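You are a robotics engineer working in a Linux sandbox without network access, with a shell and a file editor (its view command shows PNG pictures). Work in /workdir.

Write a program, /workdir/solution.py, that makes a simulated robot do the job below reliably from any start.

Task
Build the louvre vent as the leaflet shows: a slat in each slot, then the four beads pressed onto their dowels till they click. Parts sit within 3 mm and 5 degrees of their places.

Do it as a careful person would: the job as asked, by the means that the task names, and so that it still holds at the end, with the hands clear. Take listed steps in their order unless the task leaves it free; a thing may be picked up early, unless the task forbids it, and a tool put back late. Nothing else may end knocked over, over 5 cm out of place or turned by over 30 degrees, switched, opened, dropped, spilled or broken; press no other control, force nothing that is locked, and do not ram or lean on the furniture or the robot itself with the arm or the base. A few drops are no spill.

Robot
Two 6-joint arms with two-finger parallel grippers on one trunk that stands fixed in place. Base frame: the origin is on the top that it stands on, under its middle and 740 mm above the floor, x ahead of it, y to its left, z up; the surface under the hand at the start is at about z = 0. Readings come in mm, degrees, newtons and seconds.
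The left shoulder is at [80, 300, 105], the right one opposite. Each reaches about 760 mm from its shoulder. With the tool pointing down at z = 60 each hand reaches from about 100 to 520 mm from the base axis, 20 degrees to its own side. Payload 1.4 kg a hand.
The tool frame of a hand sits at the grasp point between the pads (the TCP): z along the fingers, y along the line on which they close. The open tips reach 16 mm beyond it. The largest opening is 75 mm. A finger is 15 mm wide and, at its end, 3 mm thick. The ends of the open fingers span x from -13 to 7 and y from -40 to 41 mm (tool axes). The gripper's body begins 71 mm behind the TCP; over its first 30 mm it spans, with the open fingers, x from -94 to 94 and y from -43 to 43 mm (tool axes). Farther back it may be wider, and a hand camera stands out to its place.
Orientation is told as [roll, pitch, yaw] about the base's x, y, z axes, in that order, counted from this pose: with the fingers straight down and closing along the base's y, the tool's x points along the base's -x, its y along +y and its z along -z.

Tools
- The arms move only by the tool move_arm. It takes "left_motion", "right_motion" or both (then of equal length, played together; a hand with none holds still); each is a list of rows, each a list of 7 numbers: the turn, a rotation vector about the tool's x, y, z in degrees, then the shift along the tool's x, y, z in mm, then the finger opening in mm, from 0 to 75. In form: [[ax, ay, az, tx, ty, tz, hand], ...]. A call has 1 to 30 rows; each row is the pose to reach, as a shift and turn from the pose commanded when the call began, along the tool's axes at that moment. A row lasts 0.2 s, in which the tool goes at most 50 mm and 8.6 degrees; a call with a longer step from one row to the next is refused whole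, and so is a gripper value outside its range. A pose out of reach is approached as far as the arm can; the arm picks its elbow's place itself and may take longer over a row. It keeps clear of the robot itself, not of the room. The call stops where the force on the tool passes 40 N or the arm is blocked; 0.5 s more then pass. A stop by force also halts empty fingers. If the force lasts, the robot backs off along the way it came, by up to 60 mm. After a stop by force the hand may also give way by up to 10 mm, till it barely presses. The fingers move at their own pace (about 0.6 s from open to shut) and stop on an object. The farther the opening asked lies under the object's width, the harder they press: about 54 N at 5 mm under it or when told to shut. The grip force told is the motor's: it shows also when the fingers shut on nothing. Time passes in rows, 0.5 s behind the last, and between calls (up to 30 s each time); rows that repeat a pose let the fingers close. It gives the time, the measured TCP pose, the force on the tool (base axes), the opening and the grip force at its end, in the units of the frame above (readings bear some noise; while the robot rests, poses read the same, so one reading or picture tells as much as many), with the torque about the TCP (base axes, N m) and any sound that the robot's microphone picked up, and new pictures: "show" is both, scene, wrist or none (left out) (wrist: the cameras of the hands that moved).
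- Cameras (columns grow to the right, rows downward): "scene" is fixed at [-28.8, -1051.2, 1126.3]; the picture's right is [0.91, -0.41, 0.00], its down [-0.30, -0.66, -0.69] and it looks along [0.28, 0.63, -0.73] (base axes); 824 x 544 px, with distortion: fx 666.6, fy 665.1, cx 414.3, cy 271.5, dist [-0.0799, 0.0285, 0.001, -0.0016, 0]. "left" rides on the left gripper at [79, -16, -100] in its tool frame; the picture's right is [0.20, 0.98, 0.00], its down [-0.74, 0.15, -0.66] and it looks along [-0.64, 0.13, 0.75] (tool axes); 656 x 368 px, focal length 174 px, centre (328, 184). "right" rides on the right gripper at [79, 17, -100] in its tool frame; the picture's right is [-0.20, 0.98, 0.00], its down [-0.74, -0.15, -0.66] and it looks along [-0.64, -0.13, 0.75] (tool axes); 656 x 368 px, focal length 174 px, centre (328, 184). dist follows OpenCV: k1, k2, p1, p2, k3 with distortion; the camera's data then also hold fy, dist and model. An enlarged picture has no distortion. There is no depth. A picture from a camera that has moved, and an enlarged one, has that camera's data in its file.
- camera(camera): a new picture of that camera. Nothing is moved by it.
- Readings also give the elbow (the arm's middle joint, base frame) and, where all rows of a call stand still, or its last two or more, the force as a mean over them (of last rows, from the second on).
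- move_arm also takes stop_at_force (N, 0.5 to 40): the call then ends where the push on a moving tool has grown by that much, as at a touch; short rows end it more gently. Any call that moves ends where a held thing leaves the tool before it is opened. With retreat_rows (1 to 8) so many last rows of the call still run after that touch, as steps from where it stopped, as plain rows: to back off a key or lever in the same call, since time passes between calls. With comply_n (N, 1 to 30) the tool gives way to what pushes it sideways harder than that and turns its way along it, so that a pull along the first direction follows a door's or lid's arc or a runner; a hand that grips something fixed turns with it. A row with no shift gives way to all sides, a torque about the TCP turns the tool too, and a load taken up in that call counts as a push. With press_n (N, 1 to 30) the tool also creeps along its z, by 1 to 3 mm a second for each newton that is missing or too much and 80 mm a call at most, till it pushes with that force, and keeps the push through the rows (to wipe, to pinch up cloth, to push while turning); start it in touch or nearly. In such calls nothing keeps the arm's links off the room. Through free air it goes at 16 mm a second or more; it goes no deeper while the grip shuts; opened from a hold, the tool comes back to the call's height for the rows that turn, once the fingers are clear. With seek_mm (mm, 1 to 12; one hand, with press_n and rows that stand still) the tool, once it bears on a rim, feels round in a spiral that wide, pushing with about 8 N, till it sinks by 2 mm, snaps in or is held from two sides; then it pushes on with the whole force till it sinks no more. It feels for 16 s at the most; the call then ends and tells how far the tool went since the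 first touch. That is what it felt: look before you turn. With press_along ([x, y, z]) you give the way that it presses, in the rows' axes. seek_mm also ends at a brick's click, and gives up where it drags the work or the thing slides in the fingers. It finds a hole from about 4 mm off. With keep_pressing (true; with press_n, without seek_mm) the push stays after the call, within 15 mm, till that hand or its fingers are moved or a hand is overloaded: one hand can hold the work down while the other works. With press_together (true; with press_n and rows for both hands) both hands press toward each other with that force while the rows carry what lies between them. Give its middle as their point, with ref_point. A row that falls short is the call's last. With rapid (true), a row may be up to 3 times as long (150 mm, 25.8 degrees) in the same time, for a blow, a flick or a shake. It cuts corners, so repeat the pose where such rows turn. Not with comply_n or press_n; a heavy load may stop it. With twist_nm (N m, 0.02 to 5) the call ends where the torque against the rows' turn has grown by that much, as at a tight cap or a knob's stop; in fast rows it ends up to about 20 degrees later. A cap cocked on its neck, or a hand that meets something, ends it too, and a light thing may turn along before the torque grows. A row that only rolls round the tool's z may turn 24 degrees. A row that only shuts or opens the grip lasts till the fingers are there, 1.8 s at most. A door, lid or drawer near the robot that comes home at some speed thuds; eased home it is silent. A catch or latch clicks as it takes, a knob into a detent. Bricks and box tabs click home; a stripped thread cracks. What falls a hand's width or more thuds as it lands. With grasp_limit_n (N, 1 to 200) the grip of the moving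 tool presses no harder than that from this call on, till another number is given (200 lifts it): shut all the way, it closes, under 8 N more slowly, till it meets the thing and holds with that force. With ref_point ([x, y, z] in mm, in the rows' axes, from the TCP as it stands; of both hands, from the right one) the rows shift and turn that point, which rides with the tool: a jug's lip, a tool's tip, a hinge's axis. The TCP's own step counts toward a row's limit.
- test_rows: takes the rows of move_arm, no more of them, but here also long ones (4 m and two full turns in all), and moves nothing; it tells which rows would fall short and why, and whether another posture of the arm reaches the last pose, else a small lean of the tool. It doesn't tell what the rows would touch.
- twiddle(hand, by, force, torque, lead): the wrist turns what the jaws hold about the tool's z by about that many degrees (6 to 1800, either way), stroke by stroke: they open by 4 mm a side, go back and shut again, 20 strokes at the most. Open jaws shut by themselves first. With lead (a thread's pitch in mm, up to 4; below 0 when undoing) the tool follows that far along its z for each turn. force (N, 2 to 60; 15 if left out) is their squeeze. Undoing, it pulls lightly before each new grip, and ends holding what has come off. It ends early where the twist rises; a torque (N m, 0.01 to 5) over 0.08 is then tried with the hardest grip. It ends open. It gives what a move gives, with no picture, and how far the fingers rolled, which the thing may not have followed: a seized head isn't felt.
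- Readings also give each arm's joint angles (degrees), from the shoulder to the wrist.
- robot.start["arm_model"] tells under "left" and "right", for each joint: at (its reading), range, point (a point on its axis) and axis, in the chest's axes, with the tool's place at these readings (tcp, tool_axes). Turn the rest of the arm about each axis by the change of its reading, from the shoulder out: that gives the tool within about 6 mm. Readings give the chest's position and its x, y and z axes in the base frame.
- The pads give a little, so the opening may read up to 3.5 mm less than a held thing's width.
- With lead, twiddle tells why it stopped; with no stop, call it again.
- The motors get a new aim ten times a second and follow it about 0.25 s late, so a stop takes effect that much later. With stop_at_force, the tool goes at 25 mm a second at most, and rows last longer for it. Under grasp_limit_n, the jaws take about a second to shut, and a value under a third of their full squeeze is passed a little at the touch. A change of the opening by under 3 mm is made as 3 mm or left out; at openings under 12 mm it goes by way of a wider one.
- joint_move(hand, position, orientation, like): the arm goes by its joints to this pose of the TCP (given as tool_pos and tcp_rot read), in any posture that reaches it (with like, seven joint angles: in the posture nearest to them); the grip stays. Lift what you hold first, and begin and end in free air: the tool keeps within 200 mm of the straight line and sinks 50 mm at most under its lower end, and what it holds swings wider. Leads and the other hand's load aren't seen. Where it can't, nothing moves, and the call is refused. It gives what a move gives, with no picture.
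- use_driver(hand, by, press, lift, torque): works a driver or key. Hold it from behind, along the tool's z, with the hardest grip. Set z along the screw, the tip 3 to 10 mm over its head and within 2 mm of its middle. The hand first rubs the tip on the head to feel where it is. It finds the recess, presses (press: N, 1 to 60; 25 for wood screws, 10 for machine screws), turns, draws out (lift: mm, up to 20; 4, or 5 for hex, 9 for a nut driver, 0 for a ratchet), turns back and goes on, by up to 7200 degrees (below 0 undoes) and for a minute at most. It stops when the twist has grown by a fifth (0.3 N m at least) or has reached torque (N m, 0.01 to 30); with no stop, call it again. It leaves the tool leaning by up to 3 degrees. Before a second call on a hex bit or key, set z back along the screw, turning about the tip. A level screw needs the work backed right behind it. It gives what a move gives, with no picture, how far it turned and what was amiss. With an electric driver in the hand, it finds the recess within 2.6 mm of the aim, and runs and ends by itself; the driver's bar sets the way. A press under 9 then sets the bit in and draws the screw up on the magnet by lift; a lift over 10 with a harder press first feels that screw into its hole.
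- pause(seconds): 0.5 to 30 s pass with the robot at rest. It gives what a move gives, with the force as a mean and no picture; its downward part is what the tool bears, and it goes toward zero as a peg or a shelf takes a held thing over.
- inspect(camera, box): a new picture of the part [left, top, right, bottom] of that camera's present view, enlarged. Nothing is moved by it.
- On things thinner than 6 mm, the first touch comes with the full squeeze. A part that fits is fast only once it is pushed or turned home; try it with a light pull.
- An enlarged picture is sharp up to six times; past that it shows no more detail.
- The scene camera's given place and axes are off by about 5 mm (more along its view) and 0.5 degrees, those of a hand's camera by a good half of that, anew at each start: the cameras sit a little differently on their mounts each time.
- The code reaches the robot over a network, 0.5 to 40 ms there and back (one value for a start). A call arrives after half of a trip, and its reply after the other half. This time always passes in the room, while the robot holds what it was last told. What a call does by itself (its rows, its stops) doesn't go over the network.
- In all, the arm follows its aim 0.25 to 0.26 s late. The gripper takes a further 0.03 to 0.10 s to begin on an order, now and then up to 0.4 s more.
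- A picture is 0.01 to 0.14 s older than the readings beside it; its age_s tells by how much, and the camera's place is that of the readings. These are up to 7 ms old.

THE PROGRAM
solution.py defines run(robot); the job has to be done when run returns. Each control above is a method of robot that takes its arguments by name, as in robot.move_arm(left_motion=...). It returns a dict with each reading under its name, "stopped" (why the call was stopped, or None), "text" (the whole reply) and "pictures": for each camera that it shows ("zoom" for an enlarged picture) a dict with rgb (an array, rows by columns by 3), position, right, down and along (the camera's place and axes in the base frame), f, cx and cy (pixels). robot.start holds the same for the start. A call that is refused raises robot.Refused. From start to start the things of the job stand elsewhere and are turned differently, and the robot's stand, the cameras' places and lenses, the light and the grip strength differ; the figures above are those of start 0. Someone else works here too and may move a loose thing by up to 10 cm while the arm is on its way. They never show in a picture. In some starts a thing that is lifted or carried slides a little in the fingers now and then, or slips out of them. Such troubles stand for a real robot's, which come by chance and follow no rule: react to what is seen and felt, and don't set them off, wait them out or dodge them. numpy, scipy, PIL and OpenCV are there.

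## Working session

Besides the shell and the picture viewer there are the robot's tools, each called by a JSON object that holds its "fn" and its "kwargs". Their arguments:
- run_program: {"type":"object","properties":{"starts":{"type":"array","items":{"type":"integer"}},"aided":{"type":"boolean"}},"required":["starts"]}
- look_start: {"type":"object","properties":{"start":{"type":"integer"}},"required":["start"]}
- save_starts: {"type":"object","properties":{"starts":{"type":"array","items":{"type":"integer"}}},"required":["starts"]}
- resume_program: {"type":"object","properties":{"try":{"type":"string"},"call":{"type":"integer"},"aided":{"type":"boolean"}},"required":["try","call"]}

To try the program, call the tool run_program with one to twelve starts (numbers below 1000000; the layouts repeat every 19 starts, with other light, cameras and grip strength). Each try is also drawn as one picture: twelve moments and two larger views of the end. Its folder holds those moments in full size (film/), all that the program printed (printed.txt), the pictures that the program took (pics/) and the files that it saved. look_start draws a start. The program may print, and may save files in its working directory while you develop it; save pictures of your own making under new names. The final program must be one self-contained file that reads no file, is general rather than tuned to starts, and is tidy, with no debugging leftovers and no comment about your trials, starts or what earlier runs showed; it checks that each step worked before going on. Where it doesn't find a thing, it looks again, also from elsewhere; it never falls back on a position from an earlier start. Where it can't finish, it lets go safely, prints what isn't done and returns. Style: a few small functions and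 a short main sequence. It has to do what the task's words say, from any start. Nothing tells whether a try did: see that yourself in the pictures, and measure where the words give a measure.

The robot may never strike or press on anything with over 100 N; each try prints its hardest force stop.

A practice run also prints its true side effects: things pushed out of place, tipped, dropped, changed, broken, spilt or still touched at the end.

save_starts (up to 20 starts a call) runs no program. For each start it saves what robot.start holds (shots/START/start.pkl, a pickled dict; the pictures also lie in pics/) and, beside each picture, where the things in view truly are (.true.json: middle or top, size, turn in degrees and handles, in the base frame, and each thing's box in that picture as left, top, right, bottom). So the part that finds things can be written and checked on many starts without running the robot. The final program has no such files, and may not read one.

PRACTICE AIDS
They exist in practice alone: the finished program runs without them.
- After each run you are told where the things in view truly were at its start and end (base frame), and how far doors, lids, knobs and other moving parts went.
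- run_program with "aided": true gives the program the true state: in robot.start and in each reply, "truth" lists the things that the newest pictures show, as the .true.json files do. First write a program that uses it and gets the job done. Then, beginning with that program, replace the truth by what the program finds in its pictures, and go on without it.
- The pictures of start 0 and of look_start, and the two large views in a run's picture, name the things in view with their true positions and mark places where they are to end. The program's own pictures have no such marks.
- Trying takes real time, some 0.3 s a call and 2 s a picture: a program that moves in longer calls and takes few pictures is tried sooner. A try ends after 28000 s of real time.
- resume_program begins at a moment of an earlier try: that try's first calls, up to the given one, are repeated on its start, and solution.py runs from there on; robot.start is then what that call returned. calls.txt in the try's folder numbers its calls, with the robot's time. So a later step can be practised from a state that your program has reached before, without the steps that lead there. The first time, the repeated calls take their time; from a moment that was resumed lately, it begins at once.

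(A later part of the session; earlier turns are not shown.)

{"fn": "resume_program", "kwargs": {"try": "034_start98", "call": 632}}

```text
start 98: the program ran to its end; ended at 1242 s after 3 calls; force stops 0; side effects: lv short1 is still touched; picture: runs/035_start98/film.png
truly, at the start (base frame, mm): louvre slat middle [241.0, 549.0, 28.0], turned -119.0 degrees; louvre slat middle [220.0, 512.0, 28.0], turned -119.0 degrees; louvre slat middle [199.0, 475.0, 28.0], turned -119.0 degrees; louvre slat middle [179.0, 439.0, 28.0], turned -119.0 degrees; louvre slat middle [158.0, 402.0, 28.0], turned -119.0 degrees; louvre slat middle [247.0, -153.0, 28.0], turned -87.0 degrees; louvre slat middle [249.0, -195.0, 28.0], turned -87.0 degrees; louvre slat middle [252.0, -237.0, 28.0], turned -87.0 degrees; louvre slat middle [254.0, -279.0, 28.0], turned -87.0 degrees; long bead middle [516.0, -38.0, 6.0], turned 93.0 degrees; short bead middle [467.0, 445.0, 6.0], turned 170.0 degrees; long bead middle [328.0, 153.0, 6.0], turned -74.0 degrees; short bead middle [442.0, -140.0, 6.0], turned -14.0 degrees; slat holder middle [250.0, -216.0, 11.0], turned -87.0 degrees; slat holder middle [199.0, 475.0, 11.0], turned -119.0 degrees; leaflet middle [662.0, 152.0, 133.0], turned -93.0 degrees
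truly, at the end (base frame, mm): louvre slat middle [335.0, 288.0, 20.0], turned -90.0 degrees; louvre slat middle [335.0, 220.0, 20.0], turned -90.0 degrees; louvre slat middle [335.0, 152.0, 20.0], turned -90.0 degrees; louvre slat middle [335.0, 186.0, 20.0], turned -90.0 degrees; louvre slat middle [335.0, 254.0, 20.0], turned -90.0 degrees; louvre slat middle [336.0, 16.0, 20.0], turned -90.0 degrees; louvre slat middle [335.0, 50.0, 20.0], turned -90.0 degrees; louvre slat middle [335.0, 84.0, 20.0], turned 90.0 degrees; louvre slat middle [335.0, 118.0, 20.0], turned -90.0 degrees; long bead middle [258.0, 150.0, 46.0], turned 90.0 degrees; short bead middle [467.0, 445.0, 6.0], turned 170.0 degrees; long bead middle [411.0, 150.0, 46.0], turned -90.0 degrees; short bead middle [446.0, -141.0, 6.0], turned -13.0 degrees; slat holder middle [203.0, 481.0, 11.0], turned -119.0 degrees; slat holder middle [251.0, -215.0, 11.0], turned -87.0 degrees; leaflet middle [662.0, 152.0, 133.0], turned -93.0 degrees
{'right_tool_pos': [439.3, -149.0, 30.1], 'right_tcp_rot': [0.1, -12.5, 74.3], 'right_wrist_force': [1.4, 0.3, 2.4], 'right_mean force': [-0.3, 0.04, 1.02], 'right_ft_torque': [-0.05, 0.05, 0.0], 'right_opening': 0.0, 'right_grasp_force': 39.2, 'right_joint angles': [22.5, 31.2, 0.0, 85.2, 55.9, 80.1, -51.2], 'right_elbow': [205.0, -240.0, 331.0], "right joints allow a turn about the tool's z of": [180.0, -60.0]}
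time_s: 1241.9
left_tool_pos: [77.7, 511.9, 154.9]
left_tcp_rot: [0.7, -5.8, 85.4]
left_wrist_force: [0.0, 0.9, 0.7]
left_mean force: [0.38, 0.54, -0.51]
left_ft_torque: [0.06, 0.01, 0.08]
left_opening: 17.9
left_grasp_force: 0.0
left_joint angles: [-84.8, -8.3, 0.0, 104.7, 77.7, 90.8, 0.6]
left_elbow: [58.0, 282.0, 366.0]
right_tool_pos: [439.2, -149.0, 30.0]
right_tcp_rot: [0.2, -12.5, 74.3]
right_wrist_force: [0.4, 0.4, 1.0]
right_mean force: [0.84, 0.21, 1.43]
right_ft_torque: [-0.03, 0.03, -0.02]
right_opening: 0.0
right_grasp_force: 39.8
right_joint angles: [22.5, 31.2, 0.0, 85.2, 55.9, 80.1, -51.2]
right_elbow: [205.0, -240.0, 331.0]
chest position: [0.2, -0.0, 104.9]
chest axes: [[1.0, 0.0, 0.0], [0.0, 1.0, 0.0], [0.0, 0.0, 1.0]]
```

View /workdir/v/a.png

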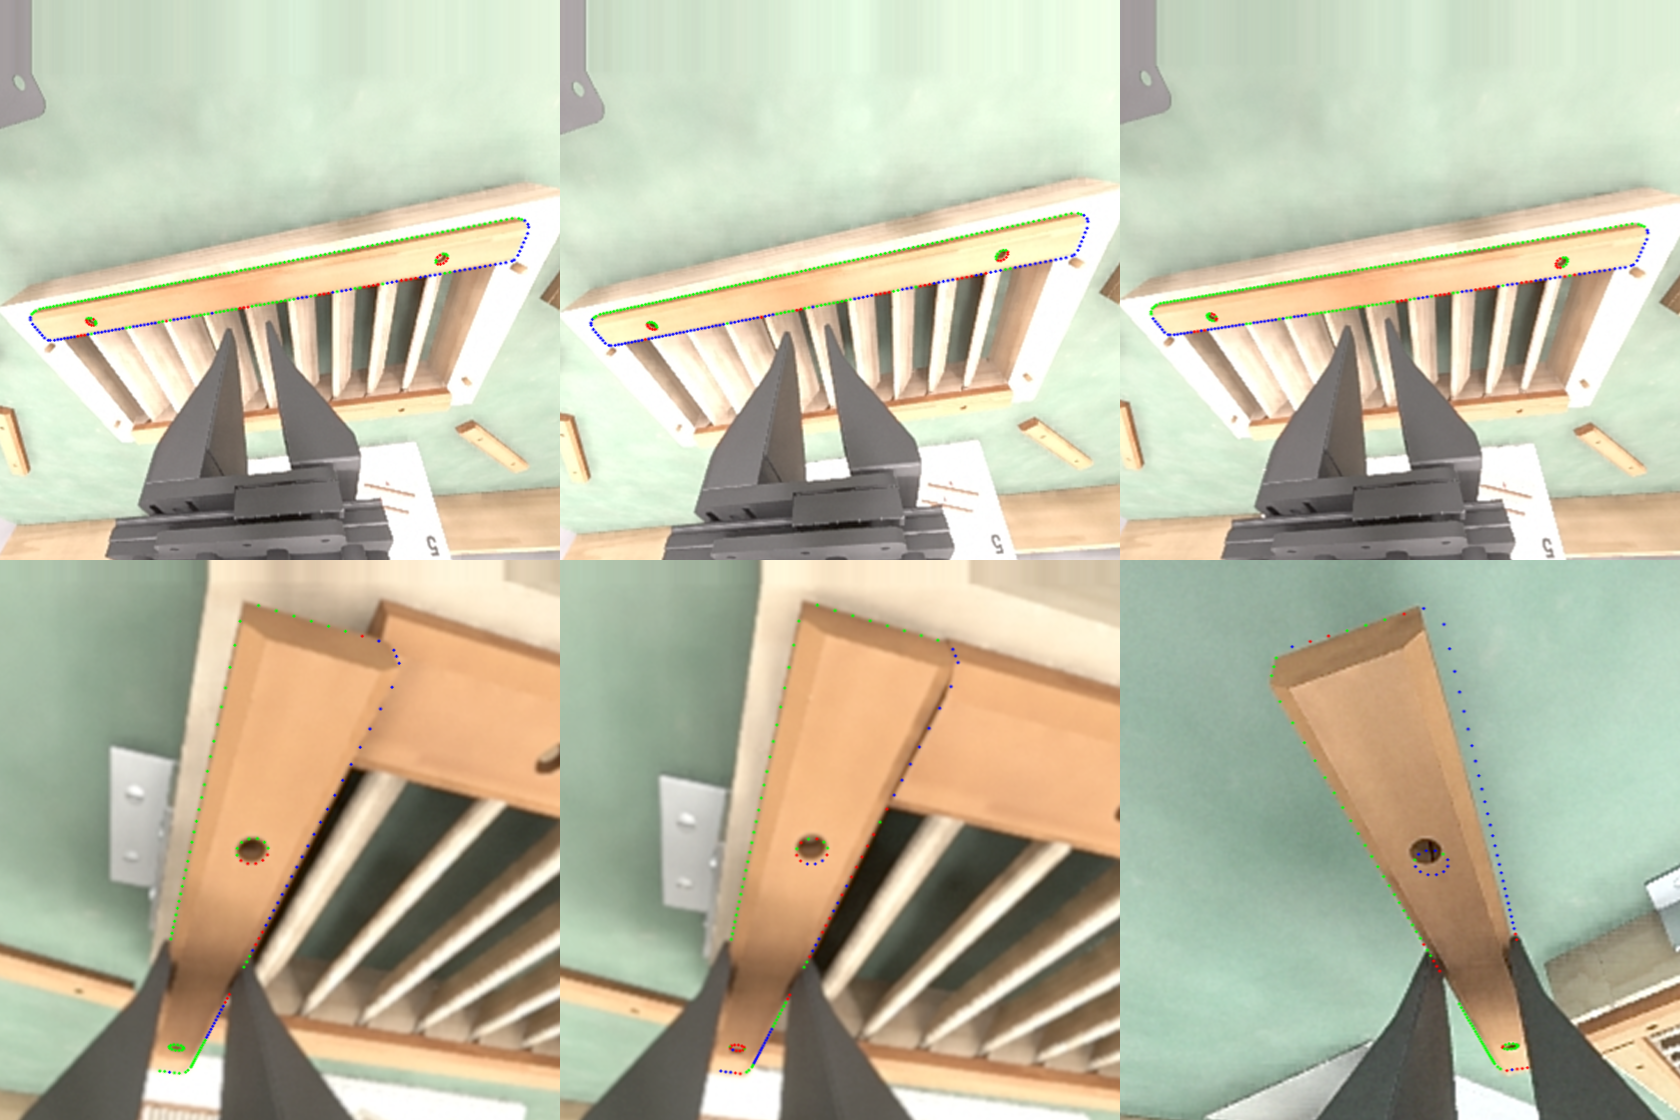

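```bash
cd /workdir/dev; wc -l p/*.py; ls /workdir/runs | tail -20; ls /workdir/runs/035_start98
```

```text
  104 p/a_geo.py
  148 p/b_shapes.py
  232 p/c_vision.py
   39 p/d_kin.py
  192 p/e_arm.py
  221 p/f_plan.py
  198 p/g_bench.py
  224 p/h_skills.py
  122 p/i_main.py
 1480 total
033_start81
033_start82
033_start83
033_start85
033_start86
033_start87
033_start88
034_start103
034_start82
034_start89
034_start90
034_start91
034_start92
034_start93
034_start94
034_start95
034_start96
034_start97
034_start98
035_start98
calls.txt
film
film.png
pics
printed.txt
solution.py
z0.png
z1.png
```

```bash
cd /workdir/dev; cat p/a_geo.py p/b_shapes.py p/c_vision.py
```

```text
"""Builds the louvre vent: nine slats into the frame's slots, then four beads onto their dowels.

Lengths are mm and angles degrees. A pose is a 4x4 matrix; a twist is a shift and a rotation vector.
Things are found and followed by fitting models of their edges to the pictures.
"""
import collections
import contextlib
import copy
import functools
import itertools

import cv2
import numpy as np
from scipy.spatial import ConvexHull
from scipy.spatial.transform import Rotation

EX, EY, EZ = np.eye(3)
inv, norm = np.linalg.inv, np.linalg.norm


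class Trouble(Exception):
    """A step that did not work out."""


class NoGrip(Trouble):
    """No hand can take a part where it lies."""


class Lost(Trouble):
    """A thing is no longer where it was thought to be."""

    def __init__(self, thing, how):
        super().__init__(f"the {thing.shape.name} {how}")
        self.thing = thing


# ---------------------------------------------------------------- geometry

def pose(at=(0, 0, 0), turn=(0, 0, 0)):
    at, w = np.broadcast_arrays(np.asarray(at, float), np.radians(turn))
    angle, K = norm(w, axis=-1)[..., None, None] / np.pi, np.cross(np.eye(3), w[..., None, :])
    M = np.zeros(at.shape[:-1] + (4, 4))
    M[..., :3, :3] = np.eye(3) + np.sinc(angle) * K + np.sinc(angle / 2) ** 2 / 2 * K @ K
    M[..., :3, 3], M[..., 3, 3] = at, 1
    return M


def about(axis, angle):
    return pose(turn=np.multiply.outer(angle, axis))


def along(axis, distance):
    return pose(np.multiply.outer(distance, axis))


def twist(M):
    turn = Rotation.from_matrix(M[..., :3, :3].reshape(-1, 3, 3)).as_rotvec(degrees=True)
    return np.concatenate([M[..., :3, 3], turn.reshape(M.shape[:-2] + (3,))], -1)


def untwist(x):
    return pose(x[..., :3], x[..., 3:])


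def carried(M):
    """The matrix that takes a small twist from the axes M into those that M is given in."""
    R = M[:3, :3]
    return np.block([[R, np.radians(np.cross(M[:3, 3], R.T).T)], [0 * R, R]])


def spread(*sigmas):
    return np.diag(np.square(sigmas, dtype=float))


def turned(M, X):
    return np.asarray(X, float) @ np.swapaxes(M[..., :3, :3], -1, -2)


def apply(M, X):
    return turned(M, X) + (M[..., None, :3, 3] if np.ndim(X) > 1 else M[..., :3, 3])


def unit(v):
    return v / (norm(v, axis=-1, keepdims=True) + 1e-12)


def grid(*axes):
    return np.array(list(itertools.product(*axes)), float)


def solid(points):
    """A convex body as the planes that bound it."""
    return np.unique(ConvexHull(points).equations.round(5), axis=0)


def placed(M, solids):
    back = inv(M)
    return [planes @ back for planes in solids]


def clearance(points, solids):
    """How far each set of points stays from the solids."""
    return np.min([(points @ s[:, :3].T + s[:, 3]).max(-1).min(-1) for s in solids], axis=0)


# ---------------------------------------------------------------- the parts

# How an edge shows: the weights of a picture's three tones inside against outside, and whether the sign is known.
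BRIGHTER, DARKER, TOP = (1, 0, 0, 1), (-1, 0, 0, 1), (1, 1, 0, 1)
REDDER, ORANGE, ANY = (0, 2.5, 0, 1), (0, 0, .45, 1), (.45, 2.5, 0, 0)
EDGE = np.dtype([(k, float, 3) for k in ("at", "way", "out", "face", "back")] + [("cue", float, 4)]
                + [(k, float) for k in ("length", "weight", "member")])
SIDES = (-1, 1)
# A shape's pose as it rests on the bench, the level bars that it then shows (middle x, y, half length, half width),
# and how closely these tell its place.
Pattern = collections.namedtuple("Pattern", "rest level cue bars slack", defaults=[3])


class Shape:
    """Points on a thing's visible edges, the convex bodies that it fills, and the patterns that it makes from above."""

    def __init__(self, name, *patterns, sure=.85):
        self.name, self.patterns, self.edges, self.solids = name, patterns, np.zeros(0, EDGE), []
        self.sure = sure  # the share of its edges that has to fit to rule out a look-alike

    def edge(self, a, b, out, face, cue, back=None, step=3, weight=1):
        """An edge of a face; with the face behind it given, it counts only where it is an outline."""
        a, b = np.array([a, b], float)
        length = norm(b - a)
        new = np.zeros(int(np.ceil(length / step)), EDGE)
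        new["at"] = (a + b) / 2 + np.outer((np.arange(len(new)) + .5) / len(new) - .5, b - a) * max(.6, 1 - 1.6 / length)
        new["way"], new["out"], new["face"], new["cue"] = (b - a) / length, out, face, cue
        new["back"], new["length"], new["weight"] = -np.array(face) if back is None else back, length / len(new), weight
        self.edges = np.concatenate([self.edges, new])

    def hull(self, points, cue, step=3):
        """A convex body, seen by its outline. Short edges count more, as they alone tell where a bar ends."""
        hull = ConvexHull(points)
        for i, k in np.ndindex(hull.neighbors.shape):
            face, back = hull.equations[[i, hull.neighbors[i, k]], :3]
            if i < hull.neighbors[i, k] and face @ back < .999:
                a, b = np.delete(points[hull.simplices[i]], k, 0)
                self.edge(a, b, face + back, face, cue, back, step, 1 if norm(a - b) > 50 else 2.5)
        self.solids.append(solid(points))
        return self

    def plus(self, other, M, member=0):
        """This shape with another one built in at M; a member with a number of its own has to show for a fit."""
        both, new = copy.copy(self), other.edges.copy()
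        new["at"], new["member"] = apply(M, new["at"]), member
        for name in ("way", "out", "face", "back"):
            new[name] = turned(M, new[name])
        both.edges, both.solids = np.concatenate([self.edges, new]), self.solids + placed(M, other.solids)
        return both


SLANT, FRAME_TOP, SLOT_YS = 35, 40, -147.6 + 34 * np.arange(9)
DOWELS = [(x * 76.5, y * 120) for x in SIDES for y in SIDES] + [(x * 55, y * 177) for x in SIDES for y in SIDES]


def frame_shape():
    z, run = FRAME_TOP, np.tan(np.radians(SLANT))
    shape = Shape("frame", Pattern(pose(), z, TOP, [(0, 0, 95, 195), (0, 0, -65, 165)]), sure=.6)
    for s in SIDES:
        shape.edge((s * 95, -195, z), (s * 95, 195, z), s * EX, EZ, TOP)
        shape.edge((s * 95, -195, 0), (s * 95, 195, 0), -EZ, s * EX, REDDER, step=6)
        shape.edge((s * 65, -165, 0), (s * 65, 165, 0), -EZ, -s * EX, REDDER, step=6)
        shape.edge((-65, s * 165, z), (65, s * 165, z), -s * EY, EZ, TOP)
        shape.edge((-65, s * 165, 0), (65, s * 165, 0), -EZ, -s * EY, REDDER, step=6)
        for a, b in zip(np.r_[-165, SLOT_YS + 5.4], np.r_[SLOT_YS - 7, 165]):
            shape.edge((s * 65, a, z), (s * 65, b, z), -s * EX, EZ, TOP)
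        for y in SLOT_YS:
            shape.edge((s * 73, y - 4, z), (s * 73, y + 5.4, z), -s * EX, EZ, BRIGHTER)
            shape.edge((s * 65, y + 5.4, z), (s * 73, y + 5.4, z), -EY, EZ, BRIGHTER)
            for k in SIDES:
                shape.edge(*[(s * 65, y + k * 4.14 + d * run, z - d) for d in (6, 31)], -k * EY, -s * EX, BRIGHTER, step=4)
        for k in SIDES:
            shape.edge((k * 95, s * 195, z), (k * 38, s * 195, z), s * EY, EZ, TOP)
            shape.edge((k * 95, s * 195, 0), (k * 45, s * 195, 0), -EZ, s * EY, REDDER, step=6)
        shape.solids += [solid(grid((s * 65, s * 95), (-195, 195), (0, z))), solid(grid((-95, 95), (s * 165, s * 195), (0, z)))]
    for x, y in DOWELS:
        shape.solids.append(solid(grid((x - 2.5, x + 2.5), (y - 2.5, y + 2.5), (z, z + 10))))
        for angle in range(0, 360, 20):
            back, out, face = turned(about(EZ, [angle - 10, angle, angle + 10]), EX)
            shape.edge((x, y, z + 1) + 3.05 * out, (x, y, z + 6.5) + 3.05 * out, out, face, DARKER, back, step=2)
    return shape


def slat_shape():
    corner = np.array([(72.5, 3, 15), (70.75, 2.43, 16.75), (69.6, .93, 17.9)])
    shape = Shape("slat", Pattern(pose((0, 0, 3), (90, 0, 0)), 4, TOP, [(0, 0, 72, 18)]))
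    shape.hull((grid(SIDES, SIDES, SIDES)[:, None] * corner).reshape(-1, 3), ANY, step=2)
    shape.half, shape.offsets, shape.alike = np.array([72.5, 3, 18]), (0, 15, 30, 45, -20, -40), pose(turn=np.eye(4, 3, -1) * 180)
    return shape


def bead_shape(name, half, hole, offsets):
    ends = (-half, half)
    shape = Shape(name, Pattern(pose((0, 0, 6)), 7, ORANGE, [(0, 0, half, 12)]))
    shape.hull(np.r_[grid(ends, (-12, 12), (-6, 2.4)), grid(ends, (-8.5, 8.5), [6])], ORANGE)
    for x, z, angle in grid((-hole, hole), (-6, 6), range(0, 360, 30)):
        out, way = turned(about(EZ, angle), [EX, EY])
        rim = (x, 0, z) + 3.3 * out
        shape.edge(rim - .8 * way, rim + .8 * way, -out, EZ, BRIGHTER, weight=2.5)
    shape.half, shape.offsets, shape.alike = np.array([half, 12, 6]), offsets, about(EZ, [0, 180])
    return shape


@functools.cache
def holder_shape(half, places):
    """A holder's block, with slats standing at these places along it."""
    patterns = Pattern(pose(), 46, TOP, [(0, y, 72, 3) for y in places]), Pattern(pose(), 14, REDDER, [(0, 0, 50, half)])
    shape = Shape("holder", *(pattern for pattern in patterns if pattern.bars))
    shape.hull(grid((-50, 50), (-half, half), (0, 22)), REDDER)
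    for member, y in enumerate(places, 1):
        shape = shape.plus(SLAT, pose((0, y, 28)), member)
    return shape


def leaflet_shape():
    shape = Shape("leaflet", Pattern(pose(), 0, BRIGHTER, [(40, 0, 40, 210)], 40), sure=.68)
    corners = np.array([(0, -210, 1), (0, 210, 1), (153, 210, 265), (153, -210, 265)], float)
    face = unit(np.cross(corners[2] - corners[1], EY))
    for a, b in zip(corners, np.roll(corners, -1, 0)):
        shape.edge(a, b, (a + b) / 2 - corners.mean(0), face, BRIGHTER, step=6)
    shape.solids.append(solid(np.r_[corners, corners * (1.25, 1, 0)]))
    return shape


@functools.cache
def hand_shape(opening):
    """The fingers' outlines and the gripper's bodies, in the tool's axes."""
    shape, slope = Shape("hand"), unit(EZ - EX)
    for s in SIDES:
        def at(*points):
            return (np.array(points) + opening / 2 * EY) * (1, s, 1)
        shape.edge(*at((7, 3.35, 13), (7, 6.4, -4)), s * EY, EX, DARKER, step=2)
        shape.edge(*at((7, 8.05, -12), (7.15, 21.4, -44)), s * EY, EX, DARKER)
        shape.edge(*at((7, -.65, 13), (7.15, 2.8, -44)), EX - s * EY, EX, DARKER, -s * EY)
        shape.edge(*at((-6.3, -.4, 13), (-37.1, 1.4, -20)), -EX - s * EY, -s * EY, DARKER, slope)
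        shape.edge(*at((7, .4, 16), (7, 2.2, 16)), EZ, EX, DARKER, step=.6)
        for part in (FINGER[:2], FINGER[1:]):
            shape.solids.append(solid(at(*np.concatenate([grid((back, 7), (0, out), [z]) for z, back, out in part]))))
    shape.solids.append(solid(grid((-94, 12), np.multiply(SIDES, max(48, opening / 2 + 28)), (-56, -200))))
    return shape


FINGER = (16, -5, 2.8), (-8, -28, 7), (-56, -80, 26)  # sections: z, the back edge's x, the thickness
FRAME, SLAT, LEAFLET = frame_shape(), slat_shape(), leaflet_shape()
LONG_BEAD = bead_shape("long bead", 164.5, 120, (45, 65, 85, 105, 130))
SHORT_BEAD = bead_shape("short bead", 88.5, 55, (0, -20, 20, 40, 65))


# ---------------------------------------------------------------- fitting shapes to pictures

RANDOM = np.random.default_rng(0)


class View:
    """An undistorted picture, or an enlarged part of one, as brightness, redness, and redness evened out over light and shade."""

    def __init__(self, picture):
        self.rgb = picture["rgb"].astype("f4")
        bright, red = self.rgb.mean(2), self.rgb[..., 0] - self.rgb[..., 1]
        self.tone = np.dstack([bright, red, red * np.sqrt(200 / (bright + 20))])
        self.f, self.centre, self.size = picture["f"], np.array([picture["cx"], picture["cy"]]), np.array(self.rgb.shape[1::-1])
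        self.camera = pose(picture["position"])
        self.camera[:3, :3] = Rotation.from_matrix(np.transpose([picture[k] for k in ("right", "down", "along")])).as_matrix()

    def project(self, Y):
        return Y[..., :2] / np.maximum(Y[..., 2:], 1) * self.f + self.centre

    def shows(self, Y):
        return (Y[..., 2] > 20) & (abs(self.project(Y) - self.size / 2) < self.size / 2 - 3).all(-1)


def sample(image, pixels):
    return cv2.remap(image, (pixels - .5).astype("f4"), None, cv2.INTER_LINEAR, borderMode=cv2.BORDER_REPLICATE)


def first_hit(Y, solids):
    """Where the line of sight to each point, in the camera's axes, first meets one of the solids; 1 is at the point."""
    first = np.full(len(Y), 1e4)
    for planes in solids:
        rate = Y @ planes[:, :3].T + 1e-9
        meet = -(planes[:, 3] + .3) / rate
        enter = np.where(rate < 0, meet, 0).max(1)
        first = np.where(enter < np.where(rate > 0, meet, first[:, None]).min(1), np.minimum(enter, first), first)
    return first


def visible(view, shape, M, hiders):
    """The edge points that should show, with their pixels, outward directions and weights."""
    edges = shape.edges
    Y = apply(M, edges["at"])
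    ray = unit(Y) @ M[:3, :3]
    plain = (edges["face"] == -edges["back"]).all(1)
    seen = ((edges["face"] * ray).sum(1) * (edges["back"] * ray).sum(1) < -.03 * plain) & view.shows(Y)
    seen[seen] = first_hit(Y[seen], placed(M, shape.solids) + hiders) >= 1
    edges, Y = edges[seen], Y[seen]
    pixels = view.project(Y)
    way, out = (view.project(Y + .1 * turned(M, edges[k])) - pixels for k in ("way", "out"))
    normal = unit(way[:, ::-1] * (-1, 1))
    normal *= np.sign((out * normal).sum(1))[:, None]
    return edges, pixels, normal, edges["weight"] * (norm(way, axis=1) * edges["length"] * 2.5).clip(max=1.5)


def contrast(step, cue):
    return np.where(cue[..., 3] > 0, (step * cue[..., :3]).sum(-1), norm(step * cue[..., :3], axis=-1))


def nearest_edges(view, pixels, normal, cue, reach):
    """How far along its normal each point's edge lies in the picture, and whether there is one."""
    offsets = np.arange(-reach - 1.5, reach + 1.6, .5)
    lines = pixels[:, None] + normal[:, None] * offsets[:, None]
    tone = sum(sample(view.tone, lines + (normal[:, ::-1] * (-k, k))[:, None]) for k in (-1, 0, 1)) / 3
    steps = contrast(tone[:, :-4] - tone[:, 4:], cue[:, None])
    a, b, c, offsets = steps[:, :-2], steps[:, 1:-1], steps[:, 2:], offsets[3:-3]
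    power = np.where((b >= a) & (b > c), np.minimum(b / (tone[:, 3:-3, 0] + 20), .35), 0)
    best = np.arange(len(pixels)), (power * np.exp(-.5 * (offsets / reach) ** 2)).argmax(1)
    halo = .17 * (cue[:, 2] > 0)  # evening out the redness widens a blurred outline
    return offsets[best[1]] + .25 * (a - c)[best] / np.minimum((a - 2 * b + c)[best], -1e-6) - halo, power[best] > .05


def share(hits, weight):
    return (weight @ hits + 1) / (weight.sum() + 1)


def refine(view, shape, M, doubt, hiders, x):
    """Moves the shape at M by a twist onto the edges. Gives the share that fits, the twist and its doubt.
    A bar's long edges fit wherever it lies along them, so the share is cut if its ends and holes don't fit too,
    and likewise if a member is missing."""
    prior = inv(doubt)
    for reach in (4, 3, 2, 1.5):
        edges, pixels, normal, weight = visible(view, shape, M @ untwist(x), hiders)
        if not len(edges):
            return 0, x, doubt
        offset, there = nearest_edges(view, pixels, normal, edges["cue"], reach)
        X, found = edges["at"], pixels + normal * offset[:, None]
        for k in range(4):
            Y = apply(M @ untwist(x), X)
            miss = ((view.project(Y) - found) * normal).sum(1)
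            slope = view.f * np.c_[normal, -(normal * Y[:, :2]).sum(1) / Y[:, 2]] / Y[:, 2:] @ M[:3, :3]
            J = np.c_[slope, np.radians(np.cross(turned(untwist(x), X), slope))]
            trust = weight * there / (1 + (miss * (2 + k) / reach) ** 2) ** 2 / max(1, reach / 2) ** 2
            left = inv(J.T @ (J * trust[:, None]) + prior)
            x = x - left @ (J.T @ (trust * miss) + prior @ x)
    fits, crosswise = there * (abs(miss) < .8), weight * unit(slope)[:, 0] ** 2
    members = [weight * (edges["member"] == k) for k in set(edges["member"]) - {0}]
    cuts = [3 * share(fits, crosswise)] + [1.4 * share(there, member) for member in members]
    return weight @ fits / (weight.sum() + 8) * min(1, *cuts), x, left


def guesses(view, shape, M, doubt, hiders):
    """Some twists within the doubt that lay the shape's edges roughly on the picture's."""
    edges, pixels, normal, weight = visible(view, shape, M, hiders)
    if weight.sum() < 5:
        return []
    chosen = RANDOM.choice(len(edges), 120, p=weight / weight.sum())
    X, pixels, normal, cue = edges["at"][chosen], pixels[chosen], normal[chosen], edges["cue"][chosen]
    root, prior = np.linalg.cholesky(doubt).T, inv(doubt)
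    tries = RANDOM.normal(size=(3000, 6)) @ root * 1.3
    width = np.quantile(abs(((view.project(apply(M @ untwist(tries[:100]), X)) - pixels) * normal).sum(-1)).mean(0), .9)
    if width < 1.5:
        return []
    for shrink in (.3, .15, .08):
        blur = np.clip(width * shrink * 1.3, 1.2, 6)
        soft = cv2.GaussianBlur(view.tone, (0, 0), blur)
        at = view.project(apply(M @ untwist(tries), X))
        inner, outer = sample(soft, at - normal * blur), sample(soft, at + normal * blur)
        score = (contrast(inner - outer, cue) / (inner[..., 0] + outer[..., 0] + 40)).clip(-.03, .15).mean(1)
        best = tries[np.argsort((tries @ prior * tries).sum(1) * 3e-4 - score)[:30]]
        tries = np.r_[best, np.tile(best, (40, 1)) + RANDOM.normal(size=(1200, 6)) @ root * shrink]
    return list(best[[0, 1, 3, 9, 20]])


def locate(view, shape, M, doubt, hiders):
    """The best fit of a shape that is thought to lie at M from the camera."""
    fits = [refine(view, shape, M, doubt, hiders, x) for x in [np.zeros(6)] + guesses(view, shape, M, doubt, hiders)]
    return max(fits, key=lambda fit: fit[0] - .003 * fit[1] @ inv(doubt) @ fit[1])


BENCH_XS, BENCH_YS, CELL = np.arange(20, 720, 3), np.arange(-780, 780, 3), 3


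def spots(view, camera, pattern, yaws):
    """Where on the bench a pattern shows best."""
    Y = apply(inv(camera), np.stack(np.broadcast_arrays(BENCH_XS, BENCH_YS[:, None], pattern.level), -1))
    tone = cv2.GaussianBlur(sample(cv2.GaussianBlur(view.tone, (0, 0), .7), view.project(Y)), (0, 0), .8)
    slopes = np.array(np.gradient(tone @ np.array(pattern.cue[:3]))[::-1]) / (tone[..., 0] + 20) * view.shows(Y)
    slopes = (slopes / (norm(slopes, axis=0) + .04)).astype("f4")
    corners = [[(x + a * abs(dx), y + b * abs(dy), 0) for a, b in ((-1, -1), (1, -1), (1, 1), (-1, 1))[::int(np.sign(dx))]]
               for x, y, dx, dy in pattern.bars]
    sides = [(np.array(bar[i - 1]), np.array(bar[i])) for bar in corners for i in range(4)]
    points = np.concatenate([np.linspace(a, b, int(norm(b - a)) + 1) for a, b in sides])
    inward = np.concatenate([[np.cross(EZ, unit(b - a)) * (1 if norm(b - a) > 50 else 2.5)] * (int(norm(b - a)) + 1) for a, b in sides])
    half, scores = int(norm(points, axis=1).max() / CELL) + 1, []
    for turn in about(EZ, yaws):
        column, row = np.rint(turned(turn, points)[:, :2].T / CELL).astype(int) + half
        kernels = np.zeros((2 * half + 1, 2 * half + 1, 3), "f4")
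        np.add.at(kernels, (row, column), turned(turn, inward) / len(points))
        scores.append(sum(cv2.filter2D(slopes[k], -1, kernels[..., k], borderType=cv2.BORDER_CONSTANT) for k in (0, 1)))
    best, yaw = np.max(scores, 0), yaws[np.argmax(scores, 0)]
    peaks = np.argwhere(best == cv2.dilate(best, np.ones((11, 11))))
    peaks = peaks[np.argsort(-best[tuple(peaks.T)])[:30]]
    return [pose((BENCH_XS[j], BENCH_YS[i], 0), (0, 0, yaw[i, j])) for i, j in peaks if best[i, j] > .12]


def clues(view, known, hiders):
    """Maps of what the known things don't explain: edges, as vectors at twice their angle, and wood where the green
    bench should show (green counts against). With them comes a map of how far off the known things are."""
    tone = cv2.GaussianBlur(view.tone, (0, 0), .8)[..., :2]
    down, right = np.gradient(tone, axis=(0, 1))
    z = (((right + 1j * down) * (1, 2.5) / (tone[..., :1] + 20)) ** 2).sum(-1)
    mask = np.ones(z.shape, "u1")
    for pixel in known.astype(int).tolist():
        cv2.circle(mask, pixel, 2, 0, -1)
    z *= mask / (abs(z) + 4e-4)
    rays = (grid(range(1, len(z), 2), range(1, len(z.T), 2))[:, ::-1] - view.centre) / view.f
    depth = first_hit(np.c_[rays, np.ones(len(rays))], hiders).reshape(len(z) // 2, -1).repeat(2, 0).repeat(2, 1)
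    redness = tone[..., 1] / (tone[..., 0] + 20)
    wood = .4 * (redness > .01) * (depth > 1e3) - (redness < -.07)
    return np.dstack([z.real, z.imag, wood]).astype("f4"), cv2.dilate(depth.astype("f4"), np.ones((3, 3)))


def clue_match(view, maps, depth, edges, M):
    """For many poses before the camera, how well the outline of these edges and what lies within it agree with the clues."""
    def shown(Y):
        pixels = view.project(Y)
        return sample(maps, pixels) * (view.shows(Y) & (Y[..., 2] < sample(depth, pixels) + 6))[..., None]
    Y = apply(M, edges["at"])
    eye = -turned(np.swapaxes(M, 1, 2), M[:, None, :3, 3]) - edges["at"]
    outline = (edges["face"] * eye).sum(-1) * (edges["back"] * eye).sum(-1) < 0
    way = (view.project(Y + turned(M, edges["way"])) - view.project(Y)) @ (1, 1j)
    match = -(shown(Y) @ (1, -1j, 0) * way ** 2).real / (abs(way) ** 2 + 1e-6)
    return (match * outline).sum(1) / (outline.sum(1) + 1) + .5 * shown(apply(M, edges["at"][::4] * (.9, .6, .6)))[..., 2].mean(1)


def lies_free(shape, M, solids):
    """Whether a bar at these poses keeps out of the solids."""
    axis = apply(M, np.linspace(-.9, .9, 9)[:, None] * shape.half * EX)
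    return (clearance(axis[..., None, :], solids) < 1).mean(-1) < .3


def distinct(x, count):
    """The numbers of the first rows that each lie more than 1 from all those chosen before."""
    chosen, left = [], np.arange(len(x))
    while len(left) and len(chosen) < count:
        chosen.append(left[0])
        left = left[norm(x[left] - x[left[0]], axis=1) > 1]
    return chosen


def landings(shape, near, pictures, solids):
    """The poses around a place, clear of the solids, in which a bar best explains the clues in all pictures."""
    def poses(x):
        return pose(x[:, :3]) @ about(EZ, x[:, 5]) @ about(EY, x[:, 4]) @ about(EX, x[:, 3])
    weight = shape.edges["weight"] * shape.edges["length"]
    edges = shape.edges[np.searchsorted(weight.cumsum(), np.linspace(0, weight.sum(), 160, endpoint=False))]
    x = RANDOM.normal(0, (45, 45, 12, 6, 10, 35), (90000, 6))
    x[::3] *= (2.5, 2.5, 1, 1, 1, 2.5)
    x += (*near[:2, 3], 28, 0, 0, np.degrees(np.arctan2(near[1, 0], near[0, 0])))
    x[:, 3] += RANDOM.choice([0, 0, 90, 90, 45, -45], len(x))
    for blur, keep, width in (5, 400, 1.5), (3, 250, 1), (2, 100, .6), (1.3, 40, .3), (.8, 20, .15), (.6, 8, 0):
        blurred = [(view, cv2.GaussianBlur(maps, (0, 0), blur), depth, inv(camera)) for view, camera, maps, depth in pictures]
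        score = np.concatenate([sum(clue_match(view, maps, depth, edges, back @ M) for view, maps, depth, back in blurred)
                                for M in np.array_split(poses(x), 30)])
        x = x[np.argsort(-score)[:6000]]
        x = x[lies_free(shape, poses(x), solids)]
        x = x[distinct(x / (12, 8, 8, 30, 10, 8), keep)]
        if width:
            x = np.r_[x, RANDOM.normal(np.tile(x, (8000 // keep, 1)), width * np.array([4, 4, 5, 8, 4, 2.5]))]
    likeliest = poses(np.r_[x[:1], x[:1] * (1, 1, 1, 0, 1, 1)])
    return [*poses(x[1:]), *likeliest, *likeliest @ about(EX, 180)]


def locate_in_all(shape, M, shots):
    """Fits a shape near M to several pictures in turn. Gives the share that fits and the pose."""
    doubt, scores = spread(2, 2, 2, 5, 1.5, 1.5), []
    for view, camera, hiders in shots * 2:
        score, x, left = locate(view, shape, inv(camera) @ M, doubt, hiders)
        M, doubt = M @ untwist(x), left + spread(.7, .7, .7, .5, .3, .3)
        scores.append(score)
    return np.mean(scores[len(shots):]), M
```

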